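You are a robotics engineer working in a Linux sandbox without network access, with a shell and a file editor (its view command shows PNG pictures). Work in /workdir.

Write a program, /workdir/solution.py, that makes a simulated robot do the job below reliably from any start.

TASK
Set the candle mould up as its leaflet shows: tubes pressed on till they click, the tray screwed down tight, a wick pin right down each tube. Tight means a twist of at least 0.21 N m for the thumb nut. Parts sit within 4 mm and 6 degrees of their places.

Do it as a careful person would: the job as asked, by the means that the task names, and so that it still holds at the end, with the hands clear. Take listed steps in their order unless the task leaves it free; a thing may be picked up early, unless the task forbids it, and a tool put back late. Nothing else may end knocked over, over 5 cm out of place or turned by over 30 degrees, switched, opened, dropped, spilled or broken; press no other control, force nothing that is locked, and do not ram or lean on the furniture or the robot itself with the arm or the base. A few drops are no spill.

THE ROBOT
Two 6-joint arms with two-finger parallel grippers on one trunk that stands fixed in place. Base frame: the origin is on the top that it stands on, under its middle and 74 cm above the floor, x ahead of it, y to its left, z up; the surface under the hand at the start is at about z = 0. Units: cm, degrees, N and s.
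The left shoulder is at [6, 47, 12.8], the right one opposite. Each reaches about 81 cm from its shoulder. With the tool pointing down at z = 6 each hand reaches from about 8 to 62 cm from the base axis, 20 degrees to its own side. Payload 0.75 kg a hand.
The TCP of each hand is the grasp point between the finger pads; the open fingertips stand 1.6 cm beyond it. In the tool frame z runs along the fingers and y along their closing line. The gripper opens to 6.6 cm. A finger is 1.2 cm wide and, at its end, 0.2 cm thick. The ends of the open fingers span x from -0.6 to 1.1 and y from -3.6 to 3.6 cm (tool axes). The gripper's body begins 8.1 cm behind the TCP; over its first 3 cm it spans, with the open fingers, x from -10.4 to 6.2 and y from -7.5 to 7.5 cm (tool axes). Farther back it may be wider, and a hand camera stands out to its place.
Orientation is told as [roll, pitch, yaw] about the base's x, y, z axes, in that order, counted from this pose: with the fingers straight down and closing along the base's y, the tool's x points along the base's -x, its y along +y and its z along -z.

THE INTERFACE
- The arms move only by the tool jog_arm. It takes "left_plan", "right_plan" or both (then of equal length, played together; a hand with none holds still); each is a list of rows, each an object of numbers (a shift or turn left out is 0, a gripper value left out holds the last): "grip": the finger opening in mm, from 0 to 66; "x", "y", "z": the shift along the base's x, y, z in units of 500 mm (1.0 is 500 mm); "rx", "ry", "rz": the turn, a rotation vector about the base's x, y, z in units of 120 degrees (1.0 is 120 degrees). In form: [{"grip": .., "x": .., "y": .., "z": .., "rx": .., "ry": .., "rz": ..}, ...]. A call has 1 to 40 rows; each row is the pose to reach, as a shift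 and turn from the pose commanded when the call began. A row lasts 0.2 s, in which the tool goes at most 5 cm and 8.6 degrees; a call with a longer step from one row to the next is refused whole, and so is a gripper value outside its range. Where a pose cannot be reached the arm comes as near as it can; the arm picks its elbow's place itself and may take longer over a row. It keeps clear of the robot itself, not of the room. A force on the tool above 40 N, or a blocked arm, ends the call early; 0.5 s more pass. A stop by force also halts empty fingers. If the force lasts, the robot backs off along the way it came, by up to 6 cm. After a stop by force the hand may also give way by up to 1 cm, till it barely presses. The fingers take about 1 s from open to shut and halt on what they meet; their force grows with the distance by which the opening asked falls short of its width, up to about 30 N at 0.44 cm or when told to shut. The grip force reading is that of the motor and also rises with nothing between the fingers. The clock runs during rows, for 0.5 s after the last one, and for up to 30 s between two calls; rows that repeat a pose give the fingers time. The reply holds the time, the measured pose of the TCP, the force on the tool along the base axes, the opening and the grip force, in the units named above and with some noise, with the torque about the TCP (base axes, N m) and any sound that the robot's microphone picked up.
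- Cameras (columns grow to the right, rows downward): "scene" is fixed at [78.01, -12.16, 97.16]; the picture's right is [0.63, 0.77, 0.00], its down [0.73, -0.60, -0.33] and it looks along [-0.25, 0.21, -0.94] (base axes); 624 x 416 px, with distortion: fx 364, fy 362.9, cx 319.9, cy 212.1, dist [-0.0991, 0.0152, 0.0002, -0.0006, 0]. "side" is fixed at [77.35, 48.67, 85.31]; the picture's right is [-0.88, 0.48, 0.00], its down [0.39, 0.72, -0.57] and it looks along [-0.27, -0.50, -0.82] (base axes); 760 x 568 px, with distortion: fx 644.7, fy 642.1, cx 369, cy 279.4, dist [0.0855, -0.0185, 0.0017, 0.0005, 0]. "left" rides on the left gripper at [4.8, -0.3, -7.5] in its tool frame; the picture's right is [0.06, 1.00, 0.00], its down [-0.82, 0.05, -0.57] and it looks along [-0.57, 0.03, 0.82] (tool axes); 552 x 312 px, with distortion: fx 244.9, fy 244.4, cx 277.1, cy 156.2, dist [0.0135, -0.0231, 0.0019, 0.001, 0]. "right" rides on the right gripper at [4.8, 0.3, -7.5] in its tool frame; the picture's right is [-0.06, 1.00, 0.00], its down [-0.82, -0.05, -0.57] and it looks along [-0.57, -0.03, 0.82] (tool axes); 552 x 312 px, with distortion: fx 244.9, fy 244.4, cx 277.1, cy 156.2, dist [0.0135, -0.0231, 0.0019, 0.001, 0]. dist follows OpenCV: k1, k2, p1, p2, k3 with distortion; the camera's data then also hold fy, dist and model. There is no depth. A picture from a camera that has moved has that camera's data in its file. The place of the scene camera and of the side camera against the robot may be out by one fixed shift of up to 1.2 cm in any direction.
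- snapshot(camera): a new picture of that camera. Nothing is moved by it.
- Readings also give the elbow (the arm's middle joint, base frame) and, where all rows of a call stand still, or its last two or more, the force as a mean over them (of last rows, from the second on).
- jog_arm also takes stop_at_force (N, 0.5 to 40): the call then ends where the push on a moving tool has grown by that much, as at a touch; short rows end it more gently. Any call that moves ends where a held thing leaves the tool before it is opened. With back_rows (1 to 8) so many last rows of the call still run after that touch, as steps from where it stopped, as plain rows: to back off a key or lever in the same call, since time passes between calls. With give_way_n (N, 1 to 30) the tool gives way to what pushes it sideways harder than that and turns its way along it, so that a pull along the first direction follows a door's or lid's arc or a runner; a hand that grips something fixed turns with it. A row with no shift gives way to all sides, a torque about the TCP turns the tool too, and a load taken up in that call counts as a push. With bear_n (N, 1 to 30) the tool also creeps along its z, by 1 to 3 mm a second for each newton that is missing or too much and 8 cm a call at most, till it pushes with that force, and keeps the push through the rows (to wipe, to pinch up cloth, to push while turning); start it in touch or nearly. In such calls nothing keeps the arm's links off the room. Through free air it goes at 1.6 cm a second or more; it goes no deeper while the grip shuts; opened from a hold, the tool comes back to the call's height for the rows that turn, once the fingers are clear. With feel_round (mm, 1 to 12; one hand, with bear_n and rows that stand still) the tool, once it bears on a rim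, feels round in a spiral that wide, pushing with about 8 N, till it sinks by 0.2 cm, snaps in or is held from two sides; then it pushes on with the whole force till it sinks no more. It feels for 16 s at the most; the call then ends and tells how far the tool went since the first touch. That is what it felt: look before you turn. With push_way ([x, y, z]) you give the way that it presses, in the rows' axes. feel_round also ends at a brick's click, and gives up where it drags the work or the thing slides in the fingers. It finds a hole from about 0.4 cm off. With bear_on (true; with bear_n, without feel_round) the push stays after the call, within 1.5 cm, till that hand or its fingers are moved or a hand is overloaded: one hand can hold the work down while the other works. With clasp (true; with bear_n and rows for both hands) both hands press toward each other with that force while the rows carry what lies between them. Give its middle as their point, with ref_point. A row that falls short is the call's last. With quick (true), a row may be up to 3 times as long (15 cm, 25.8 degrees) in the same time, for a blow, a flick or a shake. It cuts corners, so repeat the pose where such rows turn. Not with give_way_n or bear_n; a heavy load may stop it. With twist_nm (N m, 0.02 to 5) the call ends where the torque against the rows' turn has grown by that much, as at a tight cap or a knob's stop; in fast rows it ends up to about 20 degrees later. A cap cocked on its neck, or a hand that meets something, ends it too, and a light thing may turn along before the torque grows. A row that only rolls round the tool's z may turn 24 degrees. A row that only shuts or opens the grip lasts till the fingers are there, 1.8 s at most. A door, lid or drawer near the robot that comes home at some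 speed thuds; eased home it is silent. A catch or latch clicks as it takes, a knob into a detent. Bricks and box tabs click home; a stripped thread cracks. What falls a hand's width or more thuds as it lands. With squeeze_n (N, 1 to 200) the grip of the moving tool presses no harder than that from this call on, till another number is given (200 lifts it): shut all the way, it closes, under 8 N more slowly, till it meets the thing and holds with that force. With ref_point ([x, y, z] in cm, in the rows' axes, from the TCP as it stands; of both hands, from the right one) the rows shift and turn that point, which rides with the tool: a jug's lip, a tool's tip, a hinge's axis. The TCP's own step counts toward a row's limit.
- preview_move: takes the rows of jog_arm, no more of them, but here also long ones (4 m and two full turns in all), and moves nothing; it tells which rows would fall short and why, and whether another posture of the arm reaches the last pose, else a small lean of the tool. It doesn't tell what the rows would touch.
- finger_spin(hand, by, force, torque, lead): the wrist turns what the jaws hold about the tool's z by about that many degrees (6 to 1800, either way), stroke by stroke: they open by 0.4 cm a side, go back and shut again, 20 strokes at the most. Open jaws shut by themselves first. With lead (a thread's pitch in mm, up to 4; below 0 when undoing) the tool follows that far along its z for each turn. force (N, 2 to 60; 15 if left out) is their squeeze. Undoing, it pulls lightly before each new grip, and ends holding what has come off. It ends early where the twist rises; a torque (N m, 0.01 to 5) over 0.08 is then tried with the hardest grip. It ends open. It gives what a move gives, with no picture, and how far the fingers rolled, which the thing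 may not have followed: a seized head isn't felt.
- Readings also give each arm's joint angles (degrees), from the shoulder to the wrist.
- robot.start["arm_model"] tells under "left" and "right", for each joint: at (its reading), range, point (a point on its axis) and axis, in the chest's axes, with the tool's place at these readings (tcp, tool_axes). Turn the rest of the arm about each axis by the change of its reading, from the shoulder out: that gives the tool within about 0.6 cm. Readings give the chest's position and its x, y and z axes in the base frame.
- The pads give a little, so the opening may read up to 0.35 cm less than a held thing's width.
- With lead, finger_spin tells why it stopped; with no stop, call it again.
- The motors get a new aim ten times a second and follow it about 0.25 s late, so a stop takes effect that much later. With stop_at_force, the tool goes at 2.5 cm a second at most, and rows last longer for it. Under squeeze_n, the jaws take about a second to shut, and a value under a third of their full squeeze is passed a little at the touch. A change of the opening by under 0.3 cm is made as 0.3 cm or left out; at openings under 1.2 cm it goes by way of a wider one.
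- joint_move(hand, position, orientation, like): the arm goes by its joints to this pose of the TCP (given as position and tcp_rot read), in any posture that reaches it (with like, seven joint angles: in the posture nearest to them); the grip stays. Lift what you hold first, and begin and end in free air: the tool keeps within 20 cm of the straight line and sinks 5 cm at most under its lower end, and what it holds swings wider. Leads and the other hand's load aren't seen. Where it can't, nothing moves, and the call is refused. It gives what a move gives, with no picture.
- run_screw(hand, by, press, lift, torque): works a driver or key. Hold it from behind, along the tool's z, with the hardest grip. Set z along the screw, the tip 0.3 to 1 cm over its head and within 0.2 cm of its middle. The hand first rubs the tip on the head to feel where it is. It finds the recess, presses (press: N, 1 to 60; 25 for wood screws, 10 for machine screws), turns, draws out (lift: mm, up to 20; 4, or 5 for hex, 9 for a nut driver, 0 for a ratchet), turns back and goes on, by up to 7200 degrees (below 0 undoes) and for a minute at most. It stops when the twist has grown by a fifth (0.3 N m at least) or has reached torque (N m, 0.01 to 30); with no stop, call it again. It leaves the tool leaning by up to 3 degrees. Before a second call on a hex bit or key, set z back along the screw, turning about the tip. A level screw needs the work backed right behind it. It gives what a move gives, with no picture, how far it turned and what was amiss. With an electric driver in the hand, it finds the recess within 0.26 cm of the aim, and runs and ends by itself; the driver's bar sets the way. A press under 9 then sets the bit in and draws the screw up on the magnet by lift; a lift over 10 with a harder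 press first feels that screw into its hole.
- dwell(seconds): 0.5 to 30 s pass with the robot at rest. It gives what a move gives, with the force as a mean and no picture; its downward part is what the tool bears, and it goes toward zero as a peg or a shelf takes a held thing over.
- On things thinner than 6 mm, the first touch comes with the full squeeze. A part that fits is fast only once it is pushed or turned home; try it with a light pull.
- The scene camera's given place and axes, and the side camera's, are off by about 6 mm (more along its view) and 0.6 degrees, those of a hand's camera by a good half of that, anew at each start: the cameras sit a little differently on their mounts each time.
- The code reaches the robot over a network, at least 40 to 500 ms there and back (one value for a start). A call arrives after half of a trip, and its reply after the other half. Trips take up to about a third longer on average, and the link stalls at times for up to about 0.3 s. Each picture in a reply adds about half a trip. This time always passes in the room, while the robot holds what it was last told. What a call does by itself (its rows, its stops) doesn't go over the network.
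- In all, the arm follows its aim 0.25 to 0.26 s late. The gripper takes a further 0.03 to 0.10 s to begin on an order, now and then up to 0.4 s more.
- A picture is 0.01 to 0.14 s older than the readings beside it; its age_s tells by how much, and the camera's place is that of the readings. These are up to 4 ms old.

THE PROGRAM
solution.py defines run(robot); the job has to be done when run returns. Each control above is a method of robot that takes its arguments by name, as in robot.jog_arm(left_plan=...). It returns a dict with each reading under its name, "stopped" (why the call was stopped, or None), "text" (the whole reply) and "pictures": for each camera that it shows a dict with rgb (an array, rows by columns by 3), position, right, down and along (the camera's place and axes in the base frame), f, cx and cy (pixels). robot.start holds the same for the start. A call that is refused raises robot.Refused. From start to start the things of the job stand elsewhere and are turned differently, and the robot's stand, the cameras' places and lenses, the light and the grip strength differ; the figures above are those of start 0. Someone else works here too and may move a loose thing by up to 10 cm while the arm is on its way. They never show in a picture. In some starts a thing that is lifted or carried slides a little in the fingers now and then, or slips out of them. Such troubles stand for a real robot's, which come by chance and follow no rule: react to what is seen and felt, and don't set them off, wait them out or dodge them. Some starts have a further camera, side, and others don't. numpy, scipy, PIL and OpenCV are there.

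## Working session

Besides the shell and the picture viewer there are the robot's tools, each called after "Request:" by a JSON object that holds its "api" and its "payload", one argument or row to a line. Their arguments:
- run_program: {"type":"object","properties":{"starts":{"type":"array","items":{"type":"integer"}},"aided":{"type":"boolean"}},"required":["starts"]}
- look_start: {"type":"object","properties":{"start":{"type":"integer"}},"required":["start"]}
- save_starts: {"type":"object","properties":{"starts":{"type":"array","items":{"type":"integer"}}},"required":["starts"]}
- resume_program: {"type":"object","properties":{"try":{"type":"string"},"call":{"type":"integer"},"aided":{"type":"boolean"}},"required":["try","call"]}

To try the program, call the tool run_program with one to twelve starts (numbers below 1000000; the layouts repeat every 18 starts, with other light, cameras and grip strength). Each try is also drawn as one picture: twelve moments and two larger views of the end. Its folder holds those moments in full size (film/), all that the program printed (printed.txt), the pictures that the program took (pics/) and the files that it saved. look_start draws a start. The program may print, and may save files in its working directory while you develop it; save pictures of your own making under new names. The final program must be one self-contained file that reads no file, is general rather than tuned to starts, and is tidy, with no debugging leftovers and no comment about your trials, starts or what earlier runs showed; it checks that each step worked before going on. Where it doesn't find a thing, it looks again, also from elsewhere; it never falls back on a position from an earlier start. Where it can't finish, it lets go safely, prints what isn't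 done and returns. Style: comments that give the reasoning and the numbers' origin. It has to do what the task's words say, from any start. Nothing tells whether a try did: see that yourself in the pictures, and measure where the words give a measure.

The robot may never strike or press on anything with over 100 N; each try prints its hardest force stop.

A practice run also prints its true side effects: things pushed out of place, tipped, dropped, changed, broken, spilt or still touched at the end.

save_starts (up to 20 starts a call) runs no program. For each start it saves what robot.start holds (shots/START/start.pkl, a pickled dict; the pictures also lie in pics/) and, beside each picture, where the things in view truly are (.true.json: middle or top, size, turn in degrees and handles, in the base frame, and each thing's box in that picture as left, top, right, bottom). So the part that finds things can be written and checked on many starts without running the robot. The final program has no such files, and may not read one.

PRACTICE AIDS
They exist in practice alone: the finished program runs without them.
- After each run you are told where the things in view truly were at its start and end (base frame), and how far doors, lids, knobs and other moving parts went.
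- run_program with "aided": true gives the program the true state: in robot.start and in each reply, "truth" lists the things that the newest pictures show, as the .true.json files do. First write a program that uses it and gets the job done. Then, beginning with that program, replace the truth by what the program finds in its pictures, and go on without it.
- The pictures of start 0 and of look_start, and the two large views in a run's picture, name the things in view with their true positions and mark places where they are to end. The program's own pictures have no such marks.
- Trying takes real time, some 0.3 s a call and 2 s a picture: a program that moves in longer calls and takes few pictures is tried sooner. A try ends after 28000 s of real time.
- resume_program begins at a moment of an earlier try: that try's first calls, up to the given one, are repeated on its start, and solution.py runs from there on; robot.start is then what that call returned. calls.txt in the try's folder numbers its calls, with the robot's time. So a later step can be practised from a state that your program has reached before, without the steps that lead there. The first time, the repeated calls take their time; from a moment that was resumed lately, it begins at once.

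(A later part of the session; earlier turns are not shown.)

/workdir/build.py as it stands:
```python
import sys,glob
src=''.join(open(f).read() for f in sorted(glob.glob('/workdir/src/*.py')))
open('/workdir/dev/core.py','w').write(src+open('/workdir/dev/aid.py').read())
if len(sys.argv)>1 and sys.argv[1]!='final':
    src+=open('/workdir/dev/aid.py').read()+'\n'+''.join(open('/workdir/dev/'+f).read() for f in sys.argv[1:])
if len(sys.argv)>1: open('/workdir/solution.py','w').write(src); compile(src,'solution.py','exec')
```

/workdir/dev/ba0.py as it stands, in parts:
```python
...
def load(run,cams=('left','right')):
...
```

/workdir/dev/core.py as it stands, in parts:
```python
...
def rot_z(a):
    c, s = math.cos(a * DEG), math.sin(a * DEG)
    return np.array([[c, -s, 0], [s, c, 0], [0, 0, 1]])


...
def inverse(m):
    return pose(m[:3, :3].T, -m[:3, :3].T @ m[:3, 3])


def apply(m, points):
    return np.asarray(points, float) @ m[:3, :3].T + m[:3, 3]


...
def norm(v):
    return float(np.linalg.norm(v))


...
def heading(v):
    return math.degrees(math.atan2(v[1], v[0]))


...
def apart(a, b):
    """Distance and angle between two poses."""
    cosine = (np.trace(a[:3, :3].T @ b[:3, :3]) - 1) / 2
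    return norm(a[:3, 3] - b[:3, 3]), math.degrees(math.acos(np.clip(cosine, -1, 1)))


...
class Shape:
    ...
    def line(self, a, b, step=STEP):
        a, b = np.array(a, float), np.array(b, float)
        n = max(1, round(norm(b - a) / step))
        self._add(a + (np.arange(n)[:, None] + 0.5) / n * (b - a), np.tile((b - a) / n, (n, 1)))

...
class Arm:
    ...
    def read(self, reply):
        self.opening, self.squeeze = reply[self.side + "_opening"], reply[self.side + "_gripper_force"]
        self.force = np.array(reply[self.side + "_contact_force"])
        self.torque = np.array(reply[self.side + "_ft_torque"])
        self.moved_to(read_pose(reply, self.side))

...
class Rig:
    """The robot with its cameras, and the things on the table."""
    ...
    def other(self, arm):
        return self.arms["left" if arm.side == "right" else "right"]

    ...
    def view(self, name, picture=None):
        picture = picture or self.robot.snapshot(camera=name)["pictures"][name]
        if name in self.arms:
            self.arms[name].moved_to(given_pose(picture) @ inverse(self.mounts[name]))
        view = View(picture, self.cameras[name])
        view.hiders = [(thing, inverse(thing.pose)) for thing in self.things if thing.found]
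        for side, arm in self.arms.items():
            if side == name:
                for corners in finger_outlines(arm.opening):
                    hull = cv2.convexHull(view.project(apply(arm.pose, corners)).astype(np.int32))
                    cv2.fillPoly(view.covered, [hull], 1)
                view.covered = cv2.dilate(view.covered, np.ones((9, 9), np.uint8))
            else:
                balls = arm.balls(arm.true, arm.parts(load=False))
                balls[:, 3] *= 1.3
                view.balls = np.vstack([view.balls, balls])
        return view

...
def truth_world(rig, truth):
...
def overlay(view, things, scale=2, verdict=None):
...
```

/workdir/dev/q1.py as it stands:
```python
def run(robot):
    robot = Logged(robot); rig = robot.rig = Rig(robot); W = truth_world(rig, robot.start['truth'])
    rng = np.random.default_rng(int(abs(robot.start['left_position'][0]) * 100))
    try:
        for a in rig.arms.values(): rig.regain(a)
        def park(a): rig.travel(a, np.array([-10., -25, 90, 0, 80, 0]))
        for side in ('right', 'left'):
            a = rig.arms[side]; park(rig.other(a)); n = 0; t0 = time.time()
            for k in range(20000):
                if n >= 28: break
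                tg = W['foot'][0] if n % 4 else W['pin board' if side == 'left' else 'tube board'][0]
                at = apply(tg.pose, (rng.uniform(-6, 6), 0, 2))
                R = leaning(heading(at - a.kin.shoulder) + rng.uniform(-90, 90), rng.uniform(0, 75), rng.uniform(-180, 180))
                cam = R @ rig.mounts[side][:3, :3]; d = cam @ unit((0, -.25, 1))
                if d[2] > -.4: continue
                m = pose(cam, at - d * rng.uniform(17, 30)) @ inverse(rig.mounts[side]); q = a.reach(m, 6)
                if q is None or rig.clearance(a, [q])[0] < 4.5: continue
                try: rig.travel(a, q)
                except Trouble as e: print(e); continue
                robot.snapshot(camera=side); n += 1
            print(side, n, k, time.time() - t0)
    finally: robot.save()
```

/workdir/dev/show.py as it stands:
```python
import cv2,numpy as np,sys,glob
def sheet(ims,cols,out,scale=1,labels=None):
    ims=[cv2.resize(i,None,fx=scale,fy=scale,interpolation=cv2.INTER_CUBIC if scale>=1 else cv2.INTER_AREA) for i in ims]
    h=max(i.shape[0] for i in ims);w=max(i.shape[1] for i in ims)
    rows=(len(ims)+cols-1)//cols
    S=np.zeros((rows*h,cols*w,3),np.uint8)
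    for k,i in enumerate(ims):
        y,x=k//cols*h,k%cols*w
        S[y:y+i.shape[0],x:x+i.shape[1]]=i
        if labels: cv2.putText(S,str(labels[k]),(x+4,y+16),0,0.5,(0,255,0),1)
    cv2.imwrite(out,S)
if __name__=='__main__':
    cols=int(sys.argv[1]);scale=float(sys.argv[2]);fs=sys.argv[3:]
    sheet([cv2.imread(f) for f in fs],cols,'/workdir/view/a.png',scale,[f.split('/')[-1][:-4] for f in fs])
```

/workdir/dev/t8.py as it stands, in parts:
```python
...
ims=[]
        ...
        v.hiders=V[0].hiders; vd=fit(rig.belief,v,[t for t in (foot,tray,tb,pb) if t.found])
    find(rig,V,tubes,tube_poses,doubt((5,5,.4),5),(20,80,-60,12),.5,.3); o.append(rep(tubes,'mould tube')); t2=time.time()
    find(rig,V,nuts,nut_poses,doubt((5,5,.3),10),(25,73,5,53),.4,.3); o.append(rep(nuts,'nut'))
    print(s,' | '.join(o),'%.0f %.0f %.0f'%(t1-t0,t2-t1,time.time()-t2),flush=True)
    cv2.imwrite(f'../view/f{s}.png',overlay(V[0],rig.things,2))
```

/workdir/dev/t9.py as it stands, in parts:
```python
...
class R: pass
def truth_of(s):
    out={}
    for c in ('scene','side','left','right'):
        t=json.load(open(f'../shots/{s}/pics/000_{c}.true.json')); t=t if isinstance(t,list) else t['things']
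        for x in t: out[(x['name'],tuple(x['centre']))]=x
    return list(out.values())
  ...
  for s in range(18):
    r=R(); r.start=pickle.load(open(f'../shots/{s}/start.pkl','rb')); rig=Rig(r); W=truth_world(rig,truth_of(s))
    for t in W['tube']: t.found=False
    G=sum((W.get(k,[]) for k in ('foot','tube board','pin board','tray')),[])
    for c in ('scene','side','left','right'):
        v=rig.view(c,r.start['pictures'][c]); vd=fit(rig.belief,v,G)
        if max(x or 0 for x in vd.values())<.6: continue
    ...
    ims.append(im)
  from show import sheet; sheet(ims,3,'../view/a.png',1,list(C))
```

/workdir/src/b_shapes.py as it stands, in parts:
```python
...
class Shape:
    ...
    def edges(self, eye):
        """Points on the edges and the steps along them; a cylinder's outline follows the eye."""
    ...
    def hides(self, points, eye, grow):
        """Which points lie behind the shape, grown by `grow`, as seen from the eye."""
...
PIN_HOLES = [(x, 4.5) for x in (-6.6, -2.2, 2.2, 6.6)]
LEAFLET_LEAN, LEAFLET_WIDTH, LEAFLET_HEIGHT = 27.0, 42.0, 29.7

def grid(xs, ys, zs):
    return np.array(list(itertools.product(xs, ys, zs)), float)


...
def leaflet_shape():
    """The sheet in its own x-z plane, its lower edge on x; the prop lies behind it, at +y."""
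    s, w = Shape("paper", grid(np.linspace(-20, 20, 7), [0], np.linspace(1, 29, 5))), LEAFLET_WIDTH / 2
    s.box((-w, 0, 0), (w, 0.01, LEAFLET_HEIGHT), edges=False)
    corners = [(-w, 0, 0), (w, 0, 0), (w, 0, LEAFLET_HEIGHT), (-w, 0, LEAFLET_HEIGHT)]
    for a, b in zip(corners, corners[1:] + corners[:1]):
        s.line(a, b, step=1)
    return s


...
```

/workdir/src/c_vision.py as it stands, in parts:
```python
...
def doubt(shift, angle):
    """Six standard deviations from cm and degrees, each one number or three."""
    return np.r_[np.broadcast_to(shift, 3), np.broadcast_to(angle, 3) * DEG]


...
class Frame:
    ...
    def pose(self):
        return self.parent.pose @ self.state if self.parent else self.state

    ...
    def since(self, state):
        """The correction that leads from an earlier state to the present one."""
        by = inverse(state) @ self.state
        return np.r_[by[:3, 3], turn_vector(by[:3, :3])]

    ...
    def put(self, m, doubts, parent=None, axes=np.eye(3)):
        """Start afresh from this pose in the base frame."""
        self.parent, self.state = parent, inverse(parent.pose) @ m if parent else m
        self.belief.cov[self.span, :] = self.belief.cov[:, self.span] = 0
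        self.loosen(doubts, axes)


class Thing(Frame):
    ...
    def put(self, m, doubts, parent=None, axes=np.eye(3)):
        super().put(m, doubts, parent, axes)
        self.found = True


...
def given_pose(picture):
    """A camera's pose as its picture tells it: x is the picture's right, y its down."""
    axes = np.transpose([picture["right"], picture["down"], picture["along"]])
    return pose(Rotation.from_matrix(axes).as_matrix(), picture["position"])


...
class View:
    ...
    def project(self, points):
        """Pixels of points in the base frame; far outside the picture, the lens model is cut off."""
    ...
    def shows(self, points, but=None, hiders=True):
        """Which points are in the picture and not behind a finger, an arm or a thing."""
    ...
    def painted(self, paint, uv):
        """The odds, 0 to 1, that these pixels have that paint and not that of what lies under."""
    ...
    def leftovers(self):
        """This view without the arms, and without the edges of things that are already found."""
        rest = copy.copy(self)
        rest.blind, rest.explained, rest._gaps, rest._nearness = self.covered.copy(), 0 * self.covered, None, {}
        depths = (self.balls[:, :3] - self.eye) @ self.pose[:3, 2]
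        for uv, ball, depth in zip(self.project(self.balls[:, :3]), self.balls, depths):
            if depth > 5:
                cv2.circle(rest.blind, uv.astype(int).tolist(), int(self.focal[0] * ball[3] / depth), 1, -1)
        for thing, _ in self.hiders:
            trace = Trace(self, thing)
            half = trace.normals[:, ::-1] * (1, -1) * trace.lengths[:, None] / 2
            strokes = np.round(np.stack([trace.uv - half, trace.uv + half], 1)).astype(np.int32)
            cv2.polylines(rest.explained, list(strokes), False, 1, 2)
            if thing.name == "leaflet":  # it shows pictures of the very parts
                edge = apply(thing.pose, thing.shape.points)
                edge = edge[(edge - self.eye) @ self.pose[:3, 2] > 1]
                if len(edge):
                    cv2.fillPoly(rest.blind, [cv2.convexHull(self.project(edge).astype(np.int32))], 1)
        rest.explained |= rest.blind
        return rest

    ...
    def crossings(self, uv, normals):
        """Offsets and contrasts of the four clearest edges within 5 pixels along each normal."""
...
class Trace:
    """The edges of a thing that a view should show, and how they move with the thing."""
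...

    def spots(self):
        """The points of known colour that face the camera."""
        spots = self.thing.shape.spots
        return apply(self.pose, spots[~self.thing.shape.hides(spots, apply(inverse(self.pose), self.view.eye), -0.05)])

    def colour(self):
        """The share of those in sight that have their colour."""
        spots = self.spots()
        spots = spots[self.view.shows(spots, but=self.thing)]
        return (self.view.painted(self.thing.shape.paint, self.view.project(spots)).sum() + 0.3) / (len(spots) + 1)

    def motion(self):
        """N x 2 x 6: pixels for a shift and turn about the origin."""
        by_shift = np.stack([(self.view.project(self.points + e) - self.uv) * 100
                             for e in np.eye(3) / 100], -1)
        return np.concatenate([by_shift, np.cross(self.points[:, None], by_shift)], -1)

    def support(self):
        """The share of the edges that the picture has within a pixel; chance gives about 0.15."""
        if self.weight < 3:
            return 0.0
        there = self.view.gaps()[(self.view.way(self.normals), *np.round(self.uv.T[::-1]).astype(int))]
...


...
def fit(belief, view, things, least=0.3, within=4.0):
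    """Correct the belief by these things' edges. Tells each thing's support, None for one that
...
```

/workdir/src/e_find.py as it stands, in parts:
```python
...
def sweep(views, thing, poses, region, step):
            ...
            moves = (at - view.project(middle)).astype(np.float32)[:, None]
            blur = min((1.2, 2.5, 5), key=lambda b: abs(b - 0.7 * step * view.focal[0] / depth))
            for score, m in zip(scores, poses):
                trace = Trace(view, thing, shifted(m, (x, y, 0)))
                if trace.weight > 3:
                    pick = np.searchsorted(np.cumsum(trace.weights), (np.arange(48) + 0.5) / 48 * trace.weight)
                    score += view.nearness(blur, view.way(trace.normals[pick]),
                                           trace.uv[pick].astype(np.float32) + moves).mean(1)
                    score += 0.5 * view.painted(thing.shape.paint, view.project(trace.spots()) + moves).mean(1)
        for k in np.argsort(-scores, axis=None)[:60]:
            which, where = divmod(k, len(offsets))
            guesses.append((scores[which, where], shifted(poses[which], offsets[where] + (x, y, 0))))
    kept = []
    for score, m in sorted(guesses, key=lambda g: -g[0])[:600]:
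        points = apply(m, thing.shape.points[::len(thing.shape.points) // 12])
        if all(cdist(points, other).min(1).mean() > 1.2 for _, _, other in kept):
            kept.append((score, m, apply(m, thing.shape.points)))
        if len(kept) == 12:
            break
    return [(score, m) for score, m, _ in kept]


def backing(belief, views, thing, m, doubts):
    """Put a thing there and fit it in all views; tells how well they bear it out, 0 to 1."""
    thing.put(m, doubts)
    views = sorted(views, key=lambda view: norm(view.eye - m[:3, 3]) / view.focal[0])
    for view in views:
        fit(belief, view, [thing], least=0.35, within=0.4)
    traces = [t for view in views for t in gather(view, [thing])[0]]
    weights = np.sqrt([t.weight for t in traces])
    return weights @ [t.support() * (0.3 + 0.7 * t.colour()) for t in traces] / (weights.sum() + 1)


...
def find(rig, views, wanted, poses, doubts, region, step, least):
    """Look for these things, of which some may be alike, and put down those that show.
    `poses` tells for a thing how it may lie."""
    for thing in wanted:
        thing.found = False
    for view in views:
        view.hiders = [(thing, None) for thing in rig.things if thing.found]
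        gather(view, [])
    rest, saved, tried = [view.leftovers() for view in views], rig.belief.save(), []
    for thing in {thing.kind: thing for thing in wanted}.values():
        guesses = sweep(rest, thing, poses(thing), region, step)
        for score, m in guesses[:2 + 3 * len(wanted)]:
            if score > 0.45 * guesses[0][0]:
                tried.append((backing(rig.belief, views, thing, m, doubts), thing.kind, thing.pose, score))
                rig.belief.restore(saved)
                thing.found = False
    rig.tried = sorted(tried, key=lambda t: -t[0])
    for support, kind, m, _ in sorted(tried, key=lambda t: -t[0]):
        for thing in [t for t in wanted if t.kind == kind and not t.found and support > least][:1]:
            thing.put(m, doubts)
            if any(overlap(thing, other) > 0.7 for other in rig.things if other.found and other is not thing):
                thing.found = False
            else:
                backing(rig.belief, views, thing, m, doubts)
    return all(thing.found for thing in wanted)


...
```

View /workdir/view/a.png

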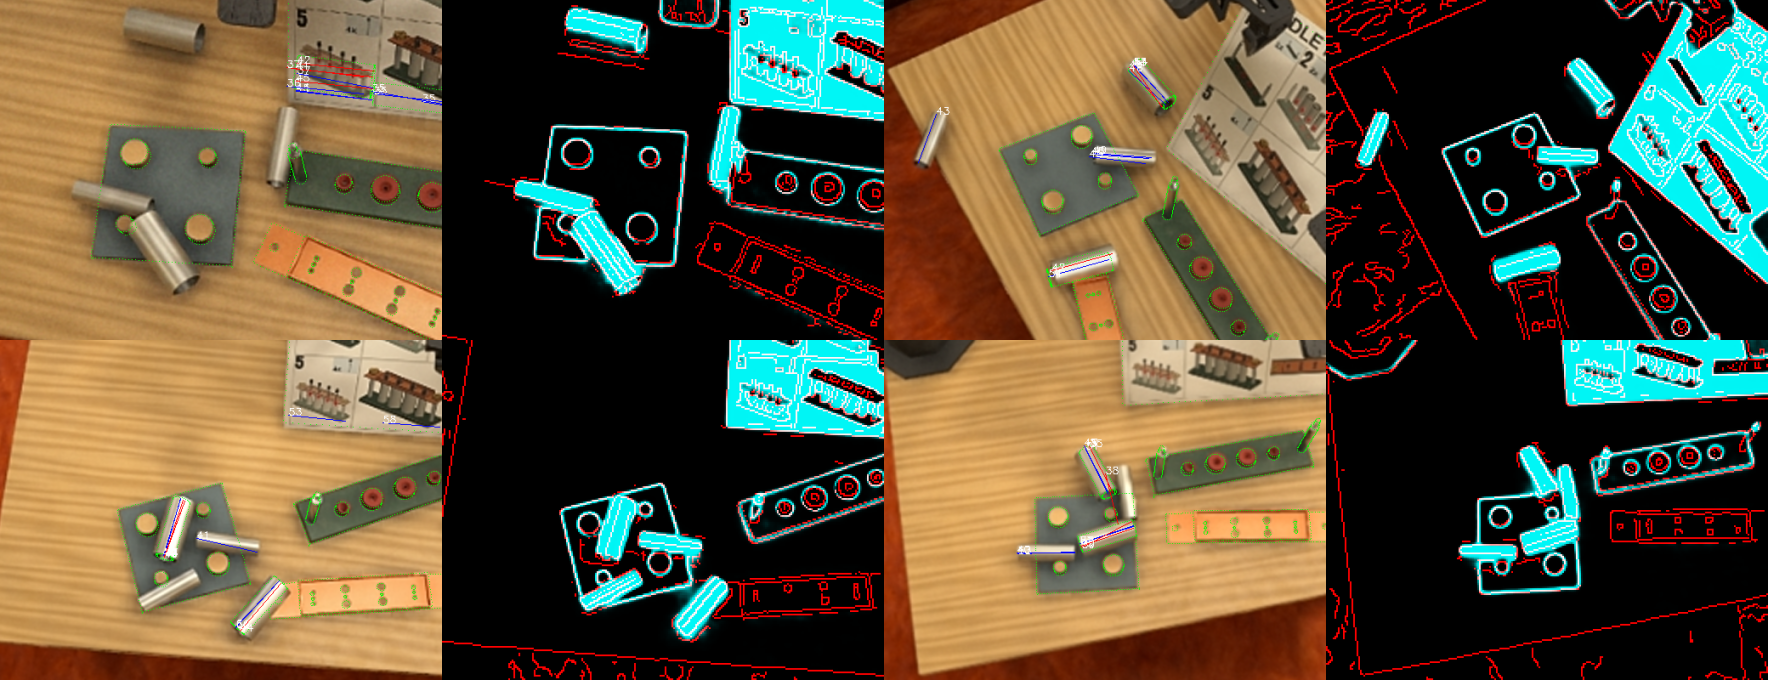

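```bash
cd /workdir/dev; cat > t11.py <<'E'
from t9 import *
from scipy.optimize import least_squares
data=[]
for s in (1,3,4,5,6,8,10,12,14,15,16):
    r=R(); r.start=pickle.load(open(f'../shots/{s}/start.pkl','rb')); rig=Rig(r); W=truth_world(rig,truth_of(s))
    G=sum((W.get(k,[]) for k in ('foot','tube board','pin board','tray')),[]); lf=W['leaflet'][0]; t=lf.true
    for c in ('scene','side'):
        v=rig.view(c,r.start['pictures'][c]); fit(rig.belief,v,G); v.hiders=[]
        data.append((v,pose(rot_z(t['yaw']),t['centre'][:2]+[0])))
        if c=='scene': print(s,v.camera.since(given_pose(r.start['pictures'][c]))*[1,1,1,57,57,57])
def pts(x):
    y0,z0,y1,z1,w=x; t=np.linspace(.05,.95,20)[:,None]; C=np.array([(-w,y0,z0),(w,y0,z0),(w,y1,z1),(-w,y1,z1)])
    return np.vstack([a+t*(b-a) for a,b in zip(C,np.roll(C,-1,0))]),np.repeat(np.roll(C,-1,0)-C,20,0)
x=np.array([-9.65,0,3.8,26.5,21])
for it in range(5):
    obs=[]
    for v,m in data:
        P,D=pts(x); P=apply(m,P); ok=v.shows(P); uv=v.project(P); d=v.project(P+D@m[:3,:3].T*1e-3)-uv; n=d[:,::-1]*(1,-1)/np.linalg.norm(d,axis=1)[:,None]
        o,c=v.crossings(uv,n); a,b=v.painted('paper',uv+(o[:,:1]+2)*n),v.painted('paper',uv+(o[:,:1]-2)*n); ok&=np.abs(a-b)>.4
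        obs.append((ok,uv+o[:,:1]*n,n))
    f=lambda x: np.concatenate([((v.project(apply(m,pts(x)[0]))-u)*n).sum(1)[ok] for (v,m),(ok,u,n) in zip(data,obs)])
    s=least_squares(f,x,loss='cauchy'); x=s.x; print(x,len(s.fun),np.median(np.abs(s.fun)),np.hypot(x[2]-x[0],x[3]-x[1]),heading((x[3]-x[1],x[2]-x[0])))
E
python3 t11.py
```

```text
1 [-0.58  0.31  0.78 -0.17 -0.51  0.3 ]
3 [-1.05 -0.51  0.74  0.21 -0.37  0.08]
4 [ 0.02  1.41 -2.19  0.17  0.    0.42]
5 [-1.51  0.87 -0.08  0.37  0.25  0.08]
6 [-0.67  1.39 -0.4   0.42  0.21  0.09]
8 [ 0.05  1.2   0.24  0.12  0.18 -0.03]
10 [-0.31 -0.54  0.08  0.53  0.08 -0.33]
12 [ 0.15  0.43 -0.54 -0.03 -0.22  0.27]
14 [-0.    1.2   1.13  0.22  0.03  0.38]
15 [-0.36 -0.44  0.54 -0.17 -0.41 -0.43]
16 [ 0.3   0.48 -1.04  0.14  0.37  0.37]
[-9.57  0.64  4.86 25.67 21.1 ] 950 0.271979668123844 28.89478871806339 29.969309040261123
[-9.57  0.64  5.56 26.6  21.11] 982 0.29987052874077225 30.04571127795158 30.240738716921275
[-9.54  0.59  5.58 26.82 21.12] 1140 0.3180386003467117 30.276755617566433 29.95594315692988
[-9.53  0.58  5.58 26.82 21.13] 1141 0.32364840552185625 30.27927001266013 29.94455526566451
[-9.53  0.58  5.58 26.82 21.12] 1143 0.324288724554073 30.278985204242712 29.94489025006028
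```

```bash
cd /workdir; python3 - <<'E'
s=open('src/b_shapes.py').read()
s=s.replace("27.0, 42.0, 29.7","30.0, 42.2, 30.9")
s=s.replace("corners = [(-w, 0, 0), (w, 0, 0), (w, 0, LEAFLET_HEIGHT)","corners = [(-w, 0, 0.65), (w, 0, 0.65), (w, 0, LEAFLET_HEIGHT)")
s=s.replace("np.linspace(1, 29, 5)","np.linspace(1.5, 30, 5)")
open('src/b_shapes.py','w').write(s)
s=open('dev/aid.py').read(); s=s.replace('-9.65','-9.87'); open('dev/aid.py','w').write(s)
s=open('src/c_vision.py').read()
s=s.replace('''                edge = apply(thing.pose, thing.shape.points)
                edge = edge[(edge - self.eye) @ self.pose[:3, 2] > 1]
                if len(edge):
                    cv2.fillPoly(rest.blind, [cv2.convexHull(self.project(edge).astype(np.int32))], 1)
''','''                sheet = apply(thing.pose, grid(*np.linspace(*thing.shape.boxes[0], 16).T))
                sheet = sheet[(sheet - self.eye) @ self.pose[:3, 2] > 1]
                if len(sheet):
                    cv2.fillPoly(rest.blind, [cv2.convexHull(self.project(sheet).astype(np.int32))], 1)
''')
a=s.index('    def spots(self):'); b=s.index('    def motion(self):')
s=s[:a]+'''    def spots(self):
        """Points on the thing that should have its colour, and points round it that shouldn't."""
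        shape, back = self.thing.shape, inverse(self.pose)
        eye = apply(back, self.view.eye)
        points, steps = (p[::len(self.points) // 40 + 1] for p in shape.edges(eye))
        aside = np.cross(steps, points - eye)
        aside *= 0.6 / np.linalg.norm(aside, axis=1, keepdims=True).clip(1e-9)
        halo = np.vstack([points + aside, points - aside])
        halo = halo[~shape.hides(2 * halo - eye, eye, 0.3)]
        return apply(self.pose, shape.spots[~shape.hides(shape.spots, eye, -0.05)]), apply(self.pose, halo)

    def colour(self):
        """How well the thing's colour fills its outline and ends there, 0 to 1."""
        inside, outside = (self.view.painted(self.thing.shape.paint, self.view.project(
            spots[self.view.shows(spots, but=self.thing)])) for spots in self.spots())
        return max(0.0, (inside.sum() + 0.3) / (len(inside) + 1) - outside.sum() / (len(outside) + 1))

'''+s[b:]
open('src/c_vision.py','w').write(s)
s=open('src/e_find.py').read()
s=s.replace('''                    score += 0.5 * view.painted(thing.shape.paint, view.project(trace.spots()) + moves).mean(1)
''','''                    for sign, spots in zip((0.8, -0.8), trace.spots()):
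                        at = view.project(spots[::len(spots) // 24 + 1]).astype(np.float32) + moves
                        score += sign * view.painted(thing.shape.paint, at).sum(1) / max(1, at.shape[1])
''')
a=s.index('    kept = []'); b=s.index('def backing')
s=s[:a]+'''    kept = []
    for score, m in sorted(guesses, key=lambda g: -g[0])[:600]:  # of near guesses, two unlike ones
        close = [other for _, other in kept if norm(other[:3, 3] - m[:3, 3]) < 0.7 * thing.radius + 0.8]
        if len(close) < 2 and all(apart(m, other) > (1.2, 0) or apart(m, other)[1] > 20 for other in close):
            kept.append((score, m))
    return kept


'''+s[b:]
s=s.replace("guesses[:2 + 3 * len(wanted)]","guesses[:2 + 2 * len(wanted)]").replace("0.45 * guesses","0.3 * guesses").replace("(0.3 + 0.7 * t.colour())","(0.2 + 0.8 * t.colour())")
open('src/e_find.py','w').write(s)
E
sed -i 's/,\.6,\.3)/,.6,.2)/g; s/,\.5,\.3)/,.6,.25)/; s/,\.4,\.3)/,.4,.25)/' dev/t8.py
python3 build.py; cd dev; export OMP_NUM_THREADS=1 OPENBLAS_NUM_THREADS=1; (python3 t8.py no 0 1 2 3 4 5 6 7 8 > /tmp/a.txt 2>&1 & python3 t8.py no 9 10 11 12 13 14 15 16 17 > /tmp/b.txt 2>&1; wait); cat /tmp/a.txt /tmp/b.txt
```

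```text
0 leafle 2.0 [79 49 20] | foot 1.1 [69 69 10] | tube b 0.3 [53 36] | pin bo 0.6 [74 20 1] | tray 0.3 [56 56 31] | mould  0.1 8.0 -- -- [49 48 44 42 40 39] | nut 0.1 0.2 [56 54 26 25] 3 9 2
1 leafle 3.3 [73 46 13] | foot 1.2 [65 64 19] | tube b 1.1 [67 37 11] | pin bo 0.8 [62 62 14] | tray 0.9 [28 17 17] | mould  14.4 0.9 1.2 -- [55 50 49 41 39 37] | nut 1.0 0.9 [36 29 29 21] 3 9 2
2 leafle 1.8 [76 37 20] | foot 0.6 [70 70 16] | tube b 1.2 [40 28 7] | pin bo 0.5 [66 66] | tray 0.7 [44 44 25] | mould  0.2 0.4 0.3 -- [45 45 45 37 28 26] | nut 0.5 0.8 [62 61 56 54] 3 9 2
3 leafle 2.9 [81 81 31] | foot 1.5 [71 37 36] | tube b 2.5 [51 35 18] | pin bo 2.3 [74 33 14] | tray 2.3 [68 68 31] | mould  1.4 1.2 1.3 -- [55 54 51 48 43 38] | nut 1.5 1.1 [70 51 51 23] 3 9 2
4 leafle 0.2 [77 76 20] | foot 3.0 [69 34 32] | tube b 2.9 [55 42 14] | pin bo 3.3 [78 32 18] | tray 2.9 [65 39 36] | mould  0.7 0.8 0.7 -- [48 46 45 45 44 43] | nut 1.4 1.4 [49 47 20 13] 3 9 2
5 leafle 1.4 [83 82] | foot 1.6 [72 72 16] | tube b 1.9 [48 34 7] | pin bo 2.5 [70 70 14] | tray 2.1 [59 59 22] | mould  1.2 -- 1.2 -- [49 49 49 41 39 39] | nut 2.2 1.8 [53 47 38 33] 3 9 2
6 leafle 1.6 [78 78 3] | foot 1.6 [70 70 19] | tube b 1.7 [65 44 9] | pin bo 2.1 [71 71 11] | tray 1.7 [64 64 41] | mould  18.5 0.9 -- -- [59 50 47 46 36 30] | nut 1.6 1.0 [33 32 27 22] 3 9 2
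7 leafle 2.1 [76 54 10] | foot 1.7 [75 75 15] | tube b 2.1 [48 29] | pin bo 1.5 [70 69 13] | tray 1.6 [47 28 25] | mould  0.4 0.6 0.4 0.4 [54 53 45 45 45 45] | nut 1.1 0.7 [72 60 58 39] 3 9 2
8 leafle 1.0 [83 31 8] | foot 1.4 [69 69 17] | tube b 0.8 [50 34 15] | pin bo 99.0 [69 69] | tray 1.2 [49 34 24] | mould  0.9 5.8 -- -- [46 46 45 44 37 36] | nut 1.1 -- [50 49 25 24] 3 7 2
9 leafle 1.1 [72 53 8] | foot 0.7 [70 70 18] | tube b 0.7 [56 41] | pin bo 0.4 [67 67 13] | tray -- [18 18 9] | mould  0.4 0.3 0.3 -- [49 49 43 42 41 41] | nut 0.3 0.3 [42 39 23 22] 3 9 2
10 leafle 2.2 [79 48 6] | foot 0.7 [67 67 11] | tube b 1.2 [57 40 12] | pin bo 0.6 [73 37 3] | tray 0.6 [45 30 24] | mould  0.5 -- 0.6 0.5 [56 55 48 47 40 39] | nut 1.1 1.0 [59 56 42 39] 3 9 2
11 leafle 2.5 [81 81 4] | foot 0.4 [73 72 9] | tube b 0.4 [50 32 13] | pin bo 0.9 [72 72 14] | tray 0.5 [64 45 33] | mould  0.2 0.6 0.8 0.4 [54 44 44 41 38 37] | nut 0.9 0.9 [61 56 39 27] 3 9 2
12 leafle 3.2 [60 53 10] | foot 1.2 [58 58 17] | tube b 1.2 [48 32 10] | pin bo 99.0 [80 35] | tray 1.0 [57 35 31] | mould  0.9 0.4 0.9 -- [42 40 39 39 36 36] | nut 1.2 2.0 [68 54 34 20] 3 7 2
13 leafle 1.1 [76 76 18] | foot 1.7 [73 73 12] | tube b 1.3 [60 36] | pin bo 1.7 [67 62 8] | tray 1.7 [60 36 30] | mould  23.2 0.7 0.8 -- [52 50 46 44 44 44] | nut 0.7 0.7 [60 57 57 56] 3 9 2
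14 leafle 1.7 [82 82 8] | foot 0.8 [71 35 14] | tube b 0.8 [70 43 11] | pin bo 1.1 [64 64] | tray 1.0 [44 27 24] | mould  0.2 0.4 0.3 0.1 [48 46 46 45 45 41] | nut 0.3 0.8 [58 53 48 44] 3 8 2
15 leafle 3.6 [83 81 15] | foot 1.9 [73 37 16] | tube b 99.0 [55 36 11] | pin bo 1.7 [62 60 9] | tray 1.4 [33 33 18] | mould  11.7 1.0 1.3 -- [50 47 43 42 38 38] | nut 1.4 1.4 [54 52 18 17] 3 7 2
16 leafle 2.0 [77 77 13] | foot 0.6 [67 31 21] | tube b 99.0 [54 36 14] | pin bo 1.2 [70 28 20] | tray 0.9 [51 38 26] | mould  8.3 0.2 1.4 -- [46 46 44 42 38 35] | nut 0.3 0.5 [35 32 17 16] 3 7 2
17 leafle 1.4 [66 33 5] | foot 1.2 [60 29 29] | tube b 0.8 [44 31 11] | pin bo 0.9 [62 20 15] | tray -- [9 8 7] | mould  0.7 0.4 0.4 -- [54 54 37 36 35 33] | nut 0.5 0.5 [48 48 38 28] 3 9 2
```

```bash
cd /workdir; cat > dev/t10.py <<'E'
exec(open('t8.py').read().replace("    cv2.imwrite(f'../view/f{s}.png',overlay(V[0],rig.things,2))","""    v=V[0]; u=v.project(np.array([52,-15,1.])).astype(int); x,y=np.clip(u-(80,70),0,v.size-(160,140))
    im=overlay(v,rig.things,4); ims.append(im[4*y:4*y+560,4*x:4*x+640])
    for t in TT[:9]:
        th=tubes[0 if t[1]=='slim' else 2]; th.put(t[2],doubt(0,0)); [setattr(w,'hiders',[h for h in w.hiders if h[0].name!='tube']) for w in V]
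        print('   %.2f'%t[0],t[1],t[2][:3,3],'%.2f'%t[3],['%.0f %.2f %.2f'%(q.weight,q.support(),q.colour()) for q in (Trace(w,th) for w in V) if q.weight>5])""").replace("t2=time.time()","t2=time.time(); TT=rig.tried"))
sheet(ims,3,'../view/a.png',.85)
E
cd dev; python3 t10.py no 0 17 16
```

```text
0 leafle 2.0 [79 49 20] | foot 1.1 [69 69 10] | tube b 0.3 [53 36] | pin bo 0.6 [74 20 1] | tray 0.3 [56 56 31] | mould  0.1 8.0 -- -- [49 48 44 42 40 39] | nut 0.1 0.2 [56 54 26 25] 3 9 2
   0.49 stout [ 54.14 -16.63   5.5 ] 1.28 ['39 0.93 0.58', '81 0.82 0.43']
   0.48 stout [ 54.38 -16.62   5.79] 1.65 ['49 0.87 0.53', '94 0.88 0.52']
   0.44 slim [ 42.73 -12.9    1.31] 2.23 ['40 0.47 0.68', '58 0.68 0.60', '79 0.63 0.77']
   0.42 slim [ 42.65 -12.98   1.32] 1.63 ['40 0.46 0.65', '58 0.63 0.58', '79 0.52 0.77']
   0.40 slim [ 48.3  -29.8    3.34] 1.32 ['43 0.52 0.48', '36 0.64 0.65']
   0.39 stout [ 48.03 -30.44   3.16] 1.21 ['53 0.52 0.68', '29 0.70 0.63']
   0.38 stout [ 48.07 -30.44   3.14] 1.22 ['53 0.51 0.58', '29 0.66 0.63']
   0.29 slim [ 48.55 -29.64   3.52] 1.28 ['43 0.60 0.41', '41 0.42 0.61']
   0.29 slim [ 52.05 -23.05   1.93] 1.55 ['39 0.46 0.58', '64 0.67 0.31']
17 leafle 1.4 [66 33 5] | foot 1.2 [60 29 29] | tube b 0.8 [44 31 11] | pin bo 0.9 [62 20 15] | tray -- [9 8 7] | mould  0.7 0.4 0.4 -- [54 54 37 36 35 33] | nut 0.5 0.5 [48 48 38 28] 3 9 2
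   0.54 stout [ 60.77 -28.55   3.  ] 2.00 ['55 0.84 0.72', '76 0.78 0.49']
   0.54 stout [ 60.88 -28.59   2.95] 1.52 ['55 0.80 0.71', '76 0.75 0.54']
   0.37 slim [ 56.01 -37.59   2.11] 0.88 ['45 0.67 0.56', '35 0.55 0.52']
   0.36 slim [ 56.16 -37.76   2.1 ] 1.08 ['44 0.66 0.56', '34 0.58 0.37']
   0.35 slim [ 52.82 -28.59   2.18] 1.88 ['43 0.56 0.50', '64 0.71 0.49']
   0.33 stout [ 53.08 -28.71   1.04] 1.28 ['29 0.66 0.31', '42 0.70 0.45']
   0.30 stout [ 49.54 -34.55   4.74] 0.85 ['43 0.78 0.47', '7 0.00 0.22']
   0.26 slim [ 53.98 -29.09   1.06] 1.20 ['24 0.51 0.00', '35 0.62 0.55']
   0.26 slim [ 60.32 -28.92   2.55] 1.21 ['40 0.57 0.58', '59 0.35 0.41']
16 leafle 2.0 [77 77 13] | foot 0.6 [67 31 21] | tube b 99.0 [54 36 14] | pin bo 1.2 [70 28 20] | tray 0.9 [51 38 26] | mould  8.3 0.2 1.4 -- [46 46 44 42 38 35] | nut 0.3 0.5 [35 32 17 16] 3 7 2
   0.46 slim [ 54.39 -19.33   2.49] 0.90 ['37 0.87 0.55']
   0.46 slim [ 55.48 -30.04   2.35] 0.81 ['35 0.65 0.77']
   0.44 slim [ 55.25 -30.05   1.49] 0.91 ['31 0.66 0.72']
   0.42 slim [ 54.08 -19.31   1.63] 0.72 ['32 0.81 0.48']
   0.38 slim [ 42.33 -18.84   1.92] 1.18 ['36 0.70 0.68', '9 1.00 0.02']
   0.35 stout [ 54.92 -19.33   2.98] 1.00 ['45 0.59 0.59']
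   0.33 slim [ 42.28 -18.86   2.22] 0.80 ['36 0.70 0.70', '8 0.00 0.03']
   0.30 stout [ 56.26 -30.13   2.86] 0.70 ['41 0.54 0.53']
   0.30 stout [ 56.   -30.12   2.02] 0.70 ['35 0.54 0.51']
```

View /workdir/view/a.png

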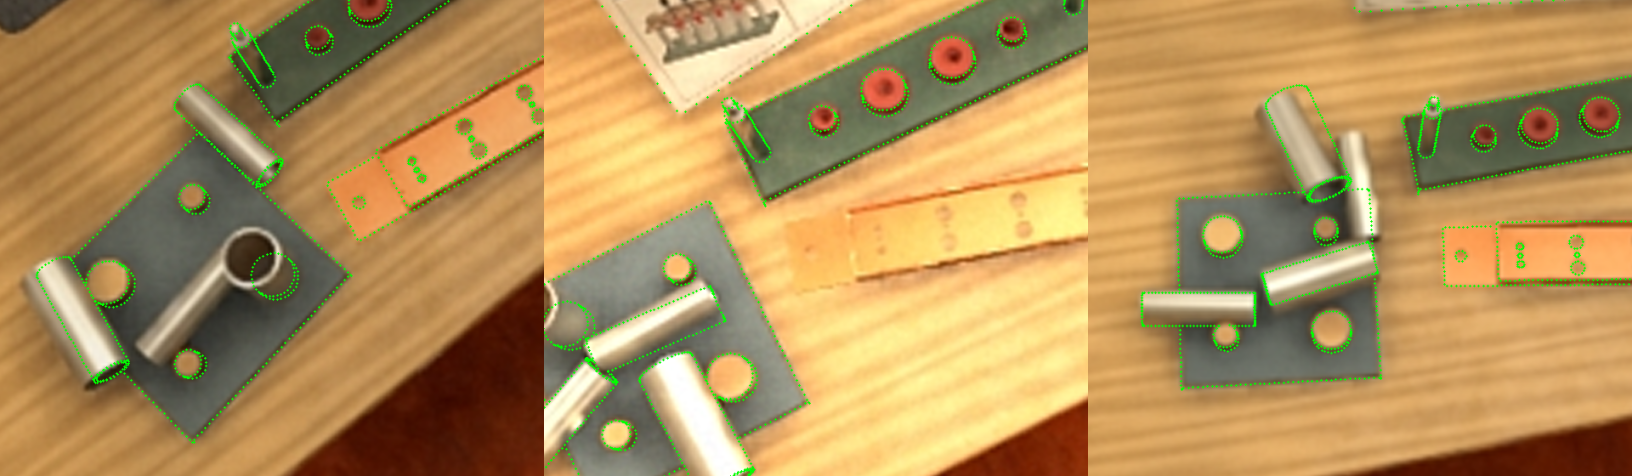

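```bash
cd /workdir/dev; python3 - <<'E'
from core import *
from show import sheet
L=pickle.load(open('../runs/004_start3/log.pkl','rb')); ims=[]; last=L[0][2]; o=[]
for l in L:
    if 'left_position' in l[2]: last=l[2]
    if l[0]=='snapshot': c=l[1]['camera']; o.append((c,last.get(c+'_opening'),l[2]['pictures'][c]['rgb']))
print([(c,x) for c,x,_ in o])
for k in (0,4):
    im=(255*(o[k][2][70:312,60:500,::-1]/255.)**.6).astype(np.uint8); im=cv2.resize(im,None,fx=2,fy=2,interpolation=cv2.INTER_CUBIC)
    for x in range(100,500,50): cv2.putText(im,str(x),(2*(x-60),12),0,.4,(255,0,0)); cv2.line(im,(2*(x-60),0),(2*(x-60),20),(255,0,0))
    for y in range(100,312,50): cv2.putText(im,str(y),(0,2*(y-70)),0,.4,(255,0,0)); cv2.line(im,(0,2*(y-70)),(30,2*(y-70)),(255,0,0))
    ims.append(im)
sheet(ims,2,'../view/a.png',1)
E
```

```text
[('right', 6.6), ('right', 5.41), ('right', 4.09), ('right', 2.81), ('right', 1.29), ('right', 0.59), ('right', 0.0), ('left', 6.6), ('left', 5.41), ('left', 4.09), ('left', 2.81), ('left', 1.29), ('left', 0.59), ('left', 0.0), ('right', 4.12), ('side', None), ('scene', None), ('right', 4.12), ('side', None), ('scene', None), ('right', 4.12), ('side', None), ('scene', None), ('right', 4.12), ('side', None), ('scene', None)]
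```

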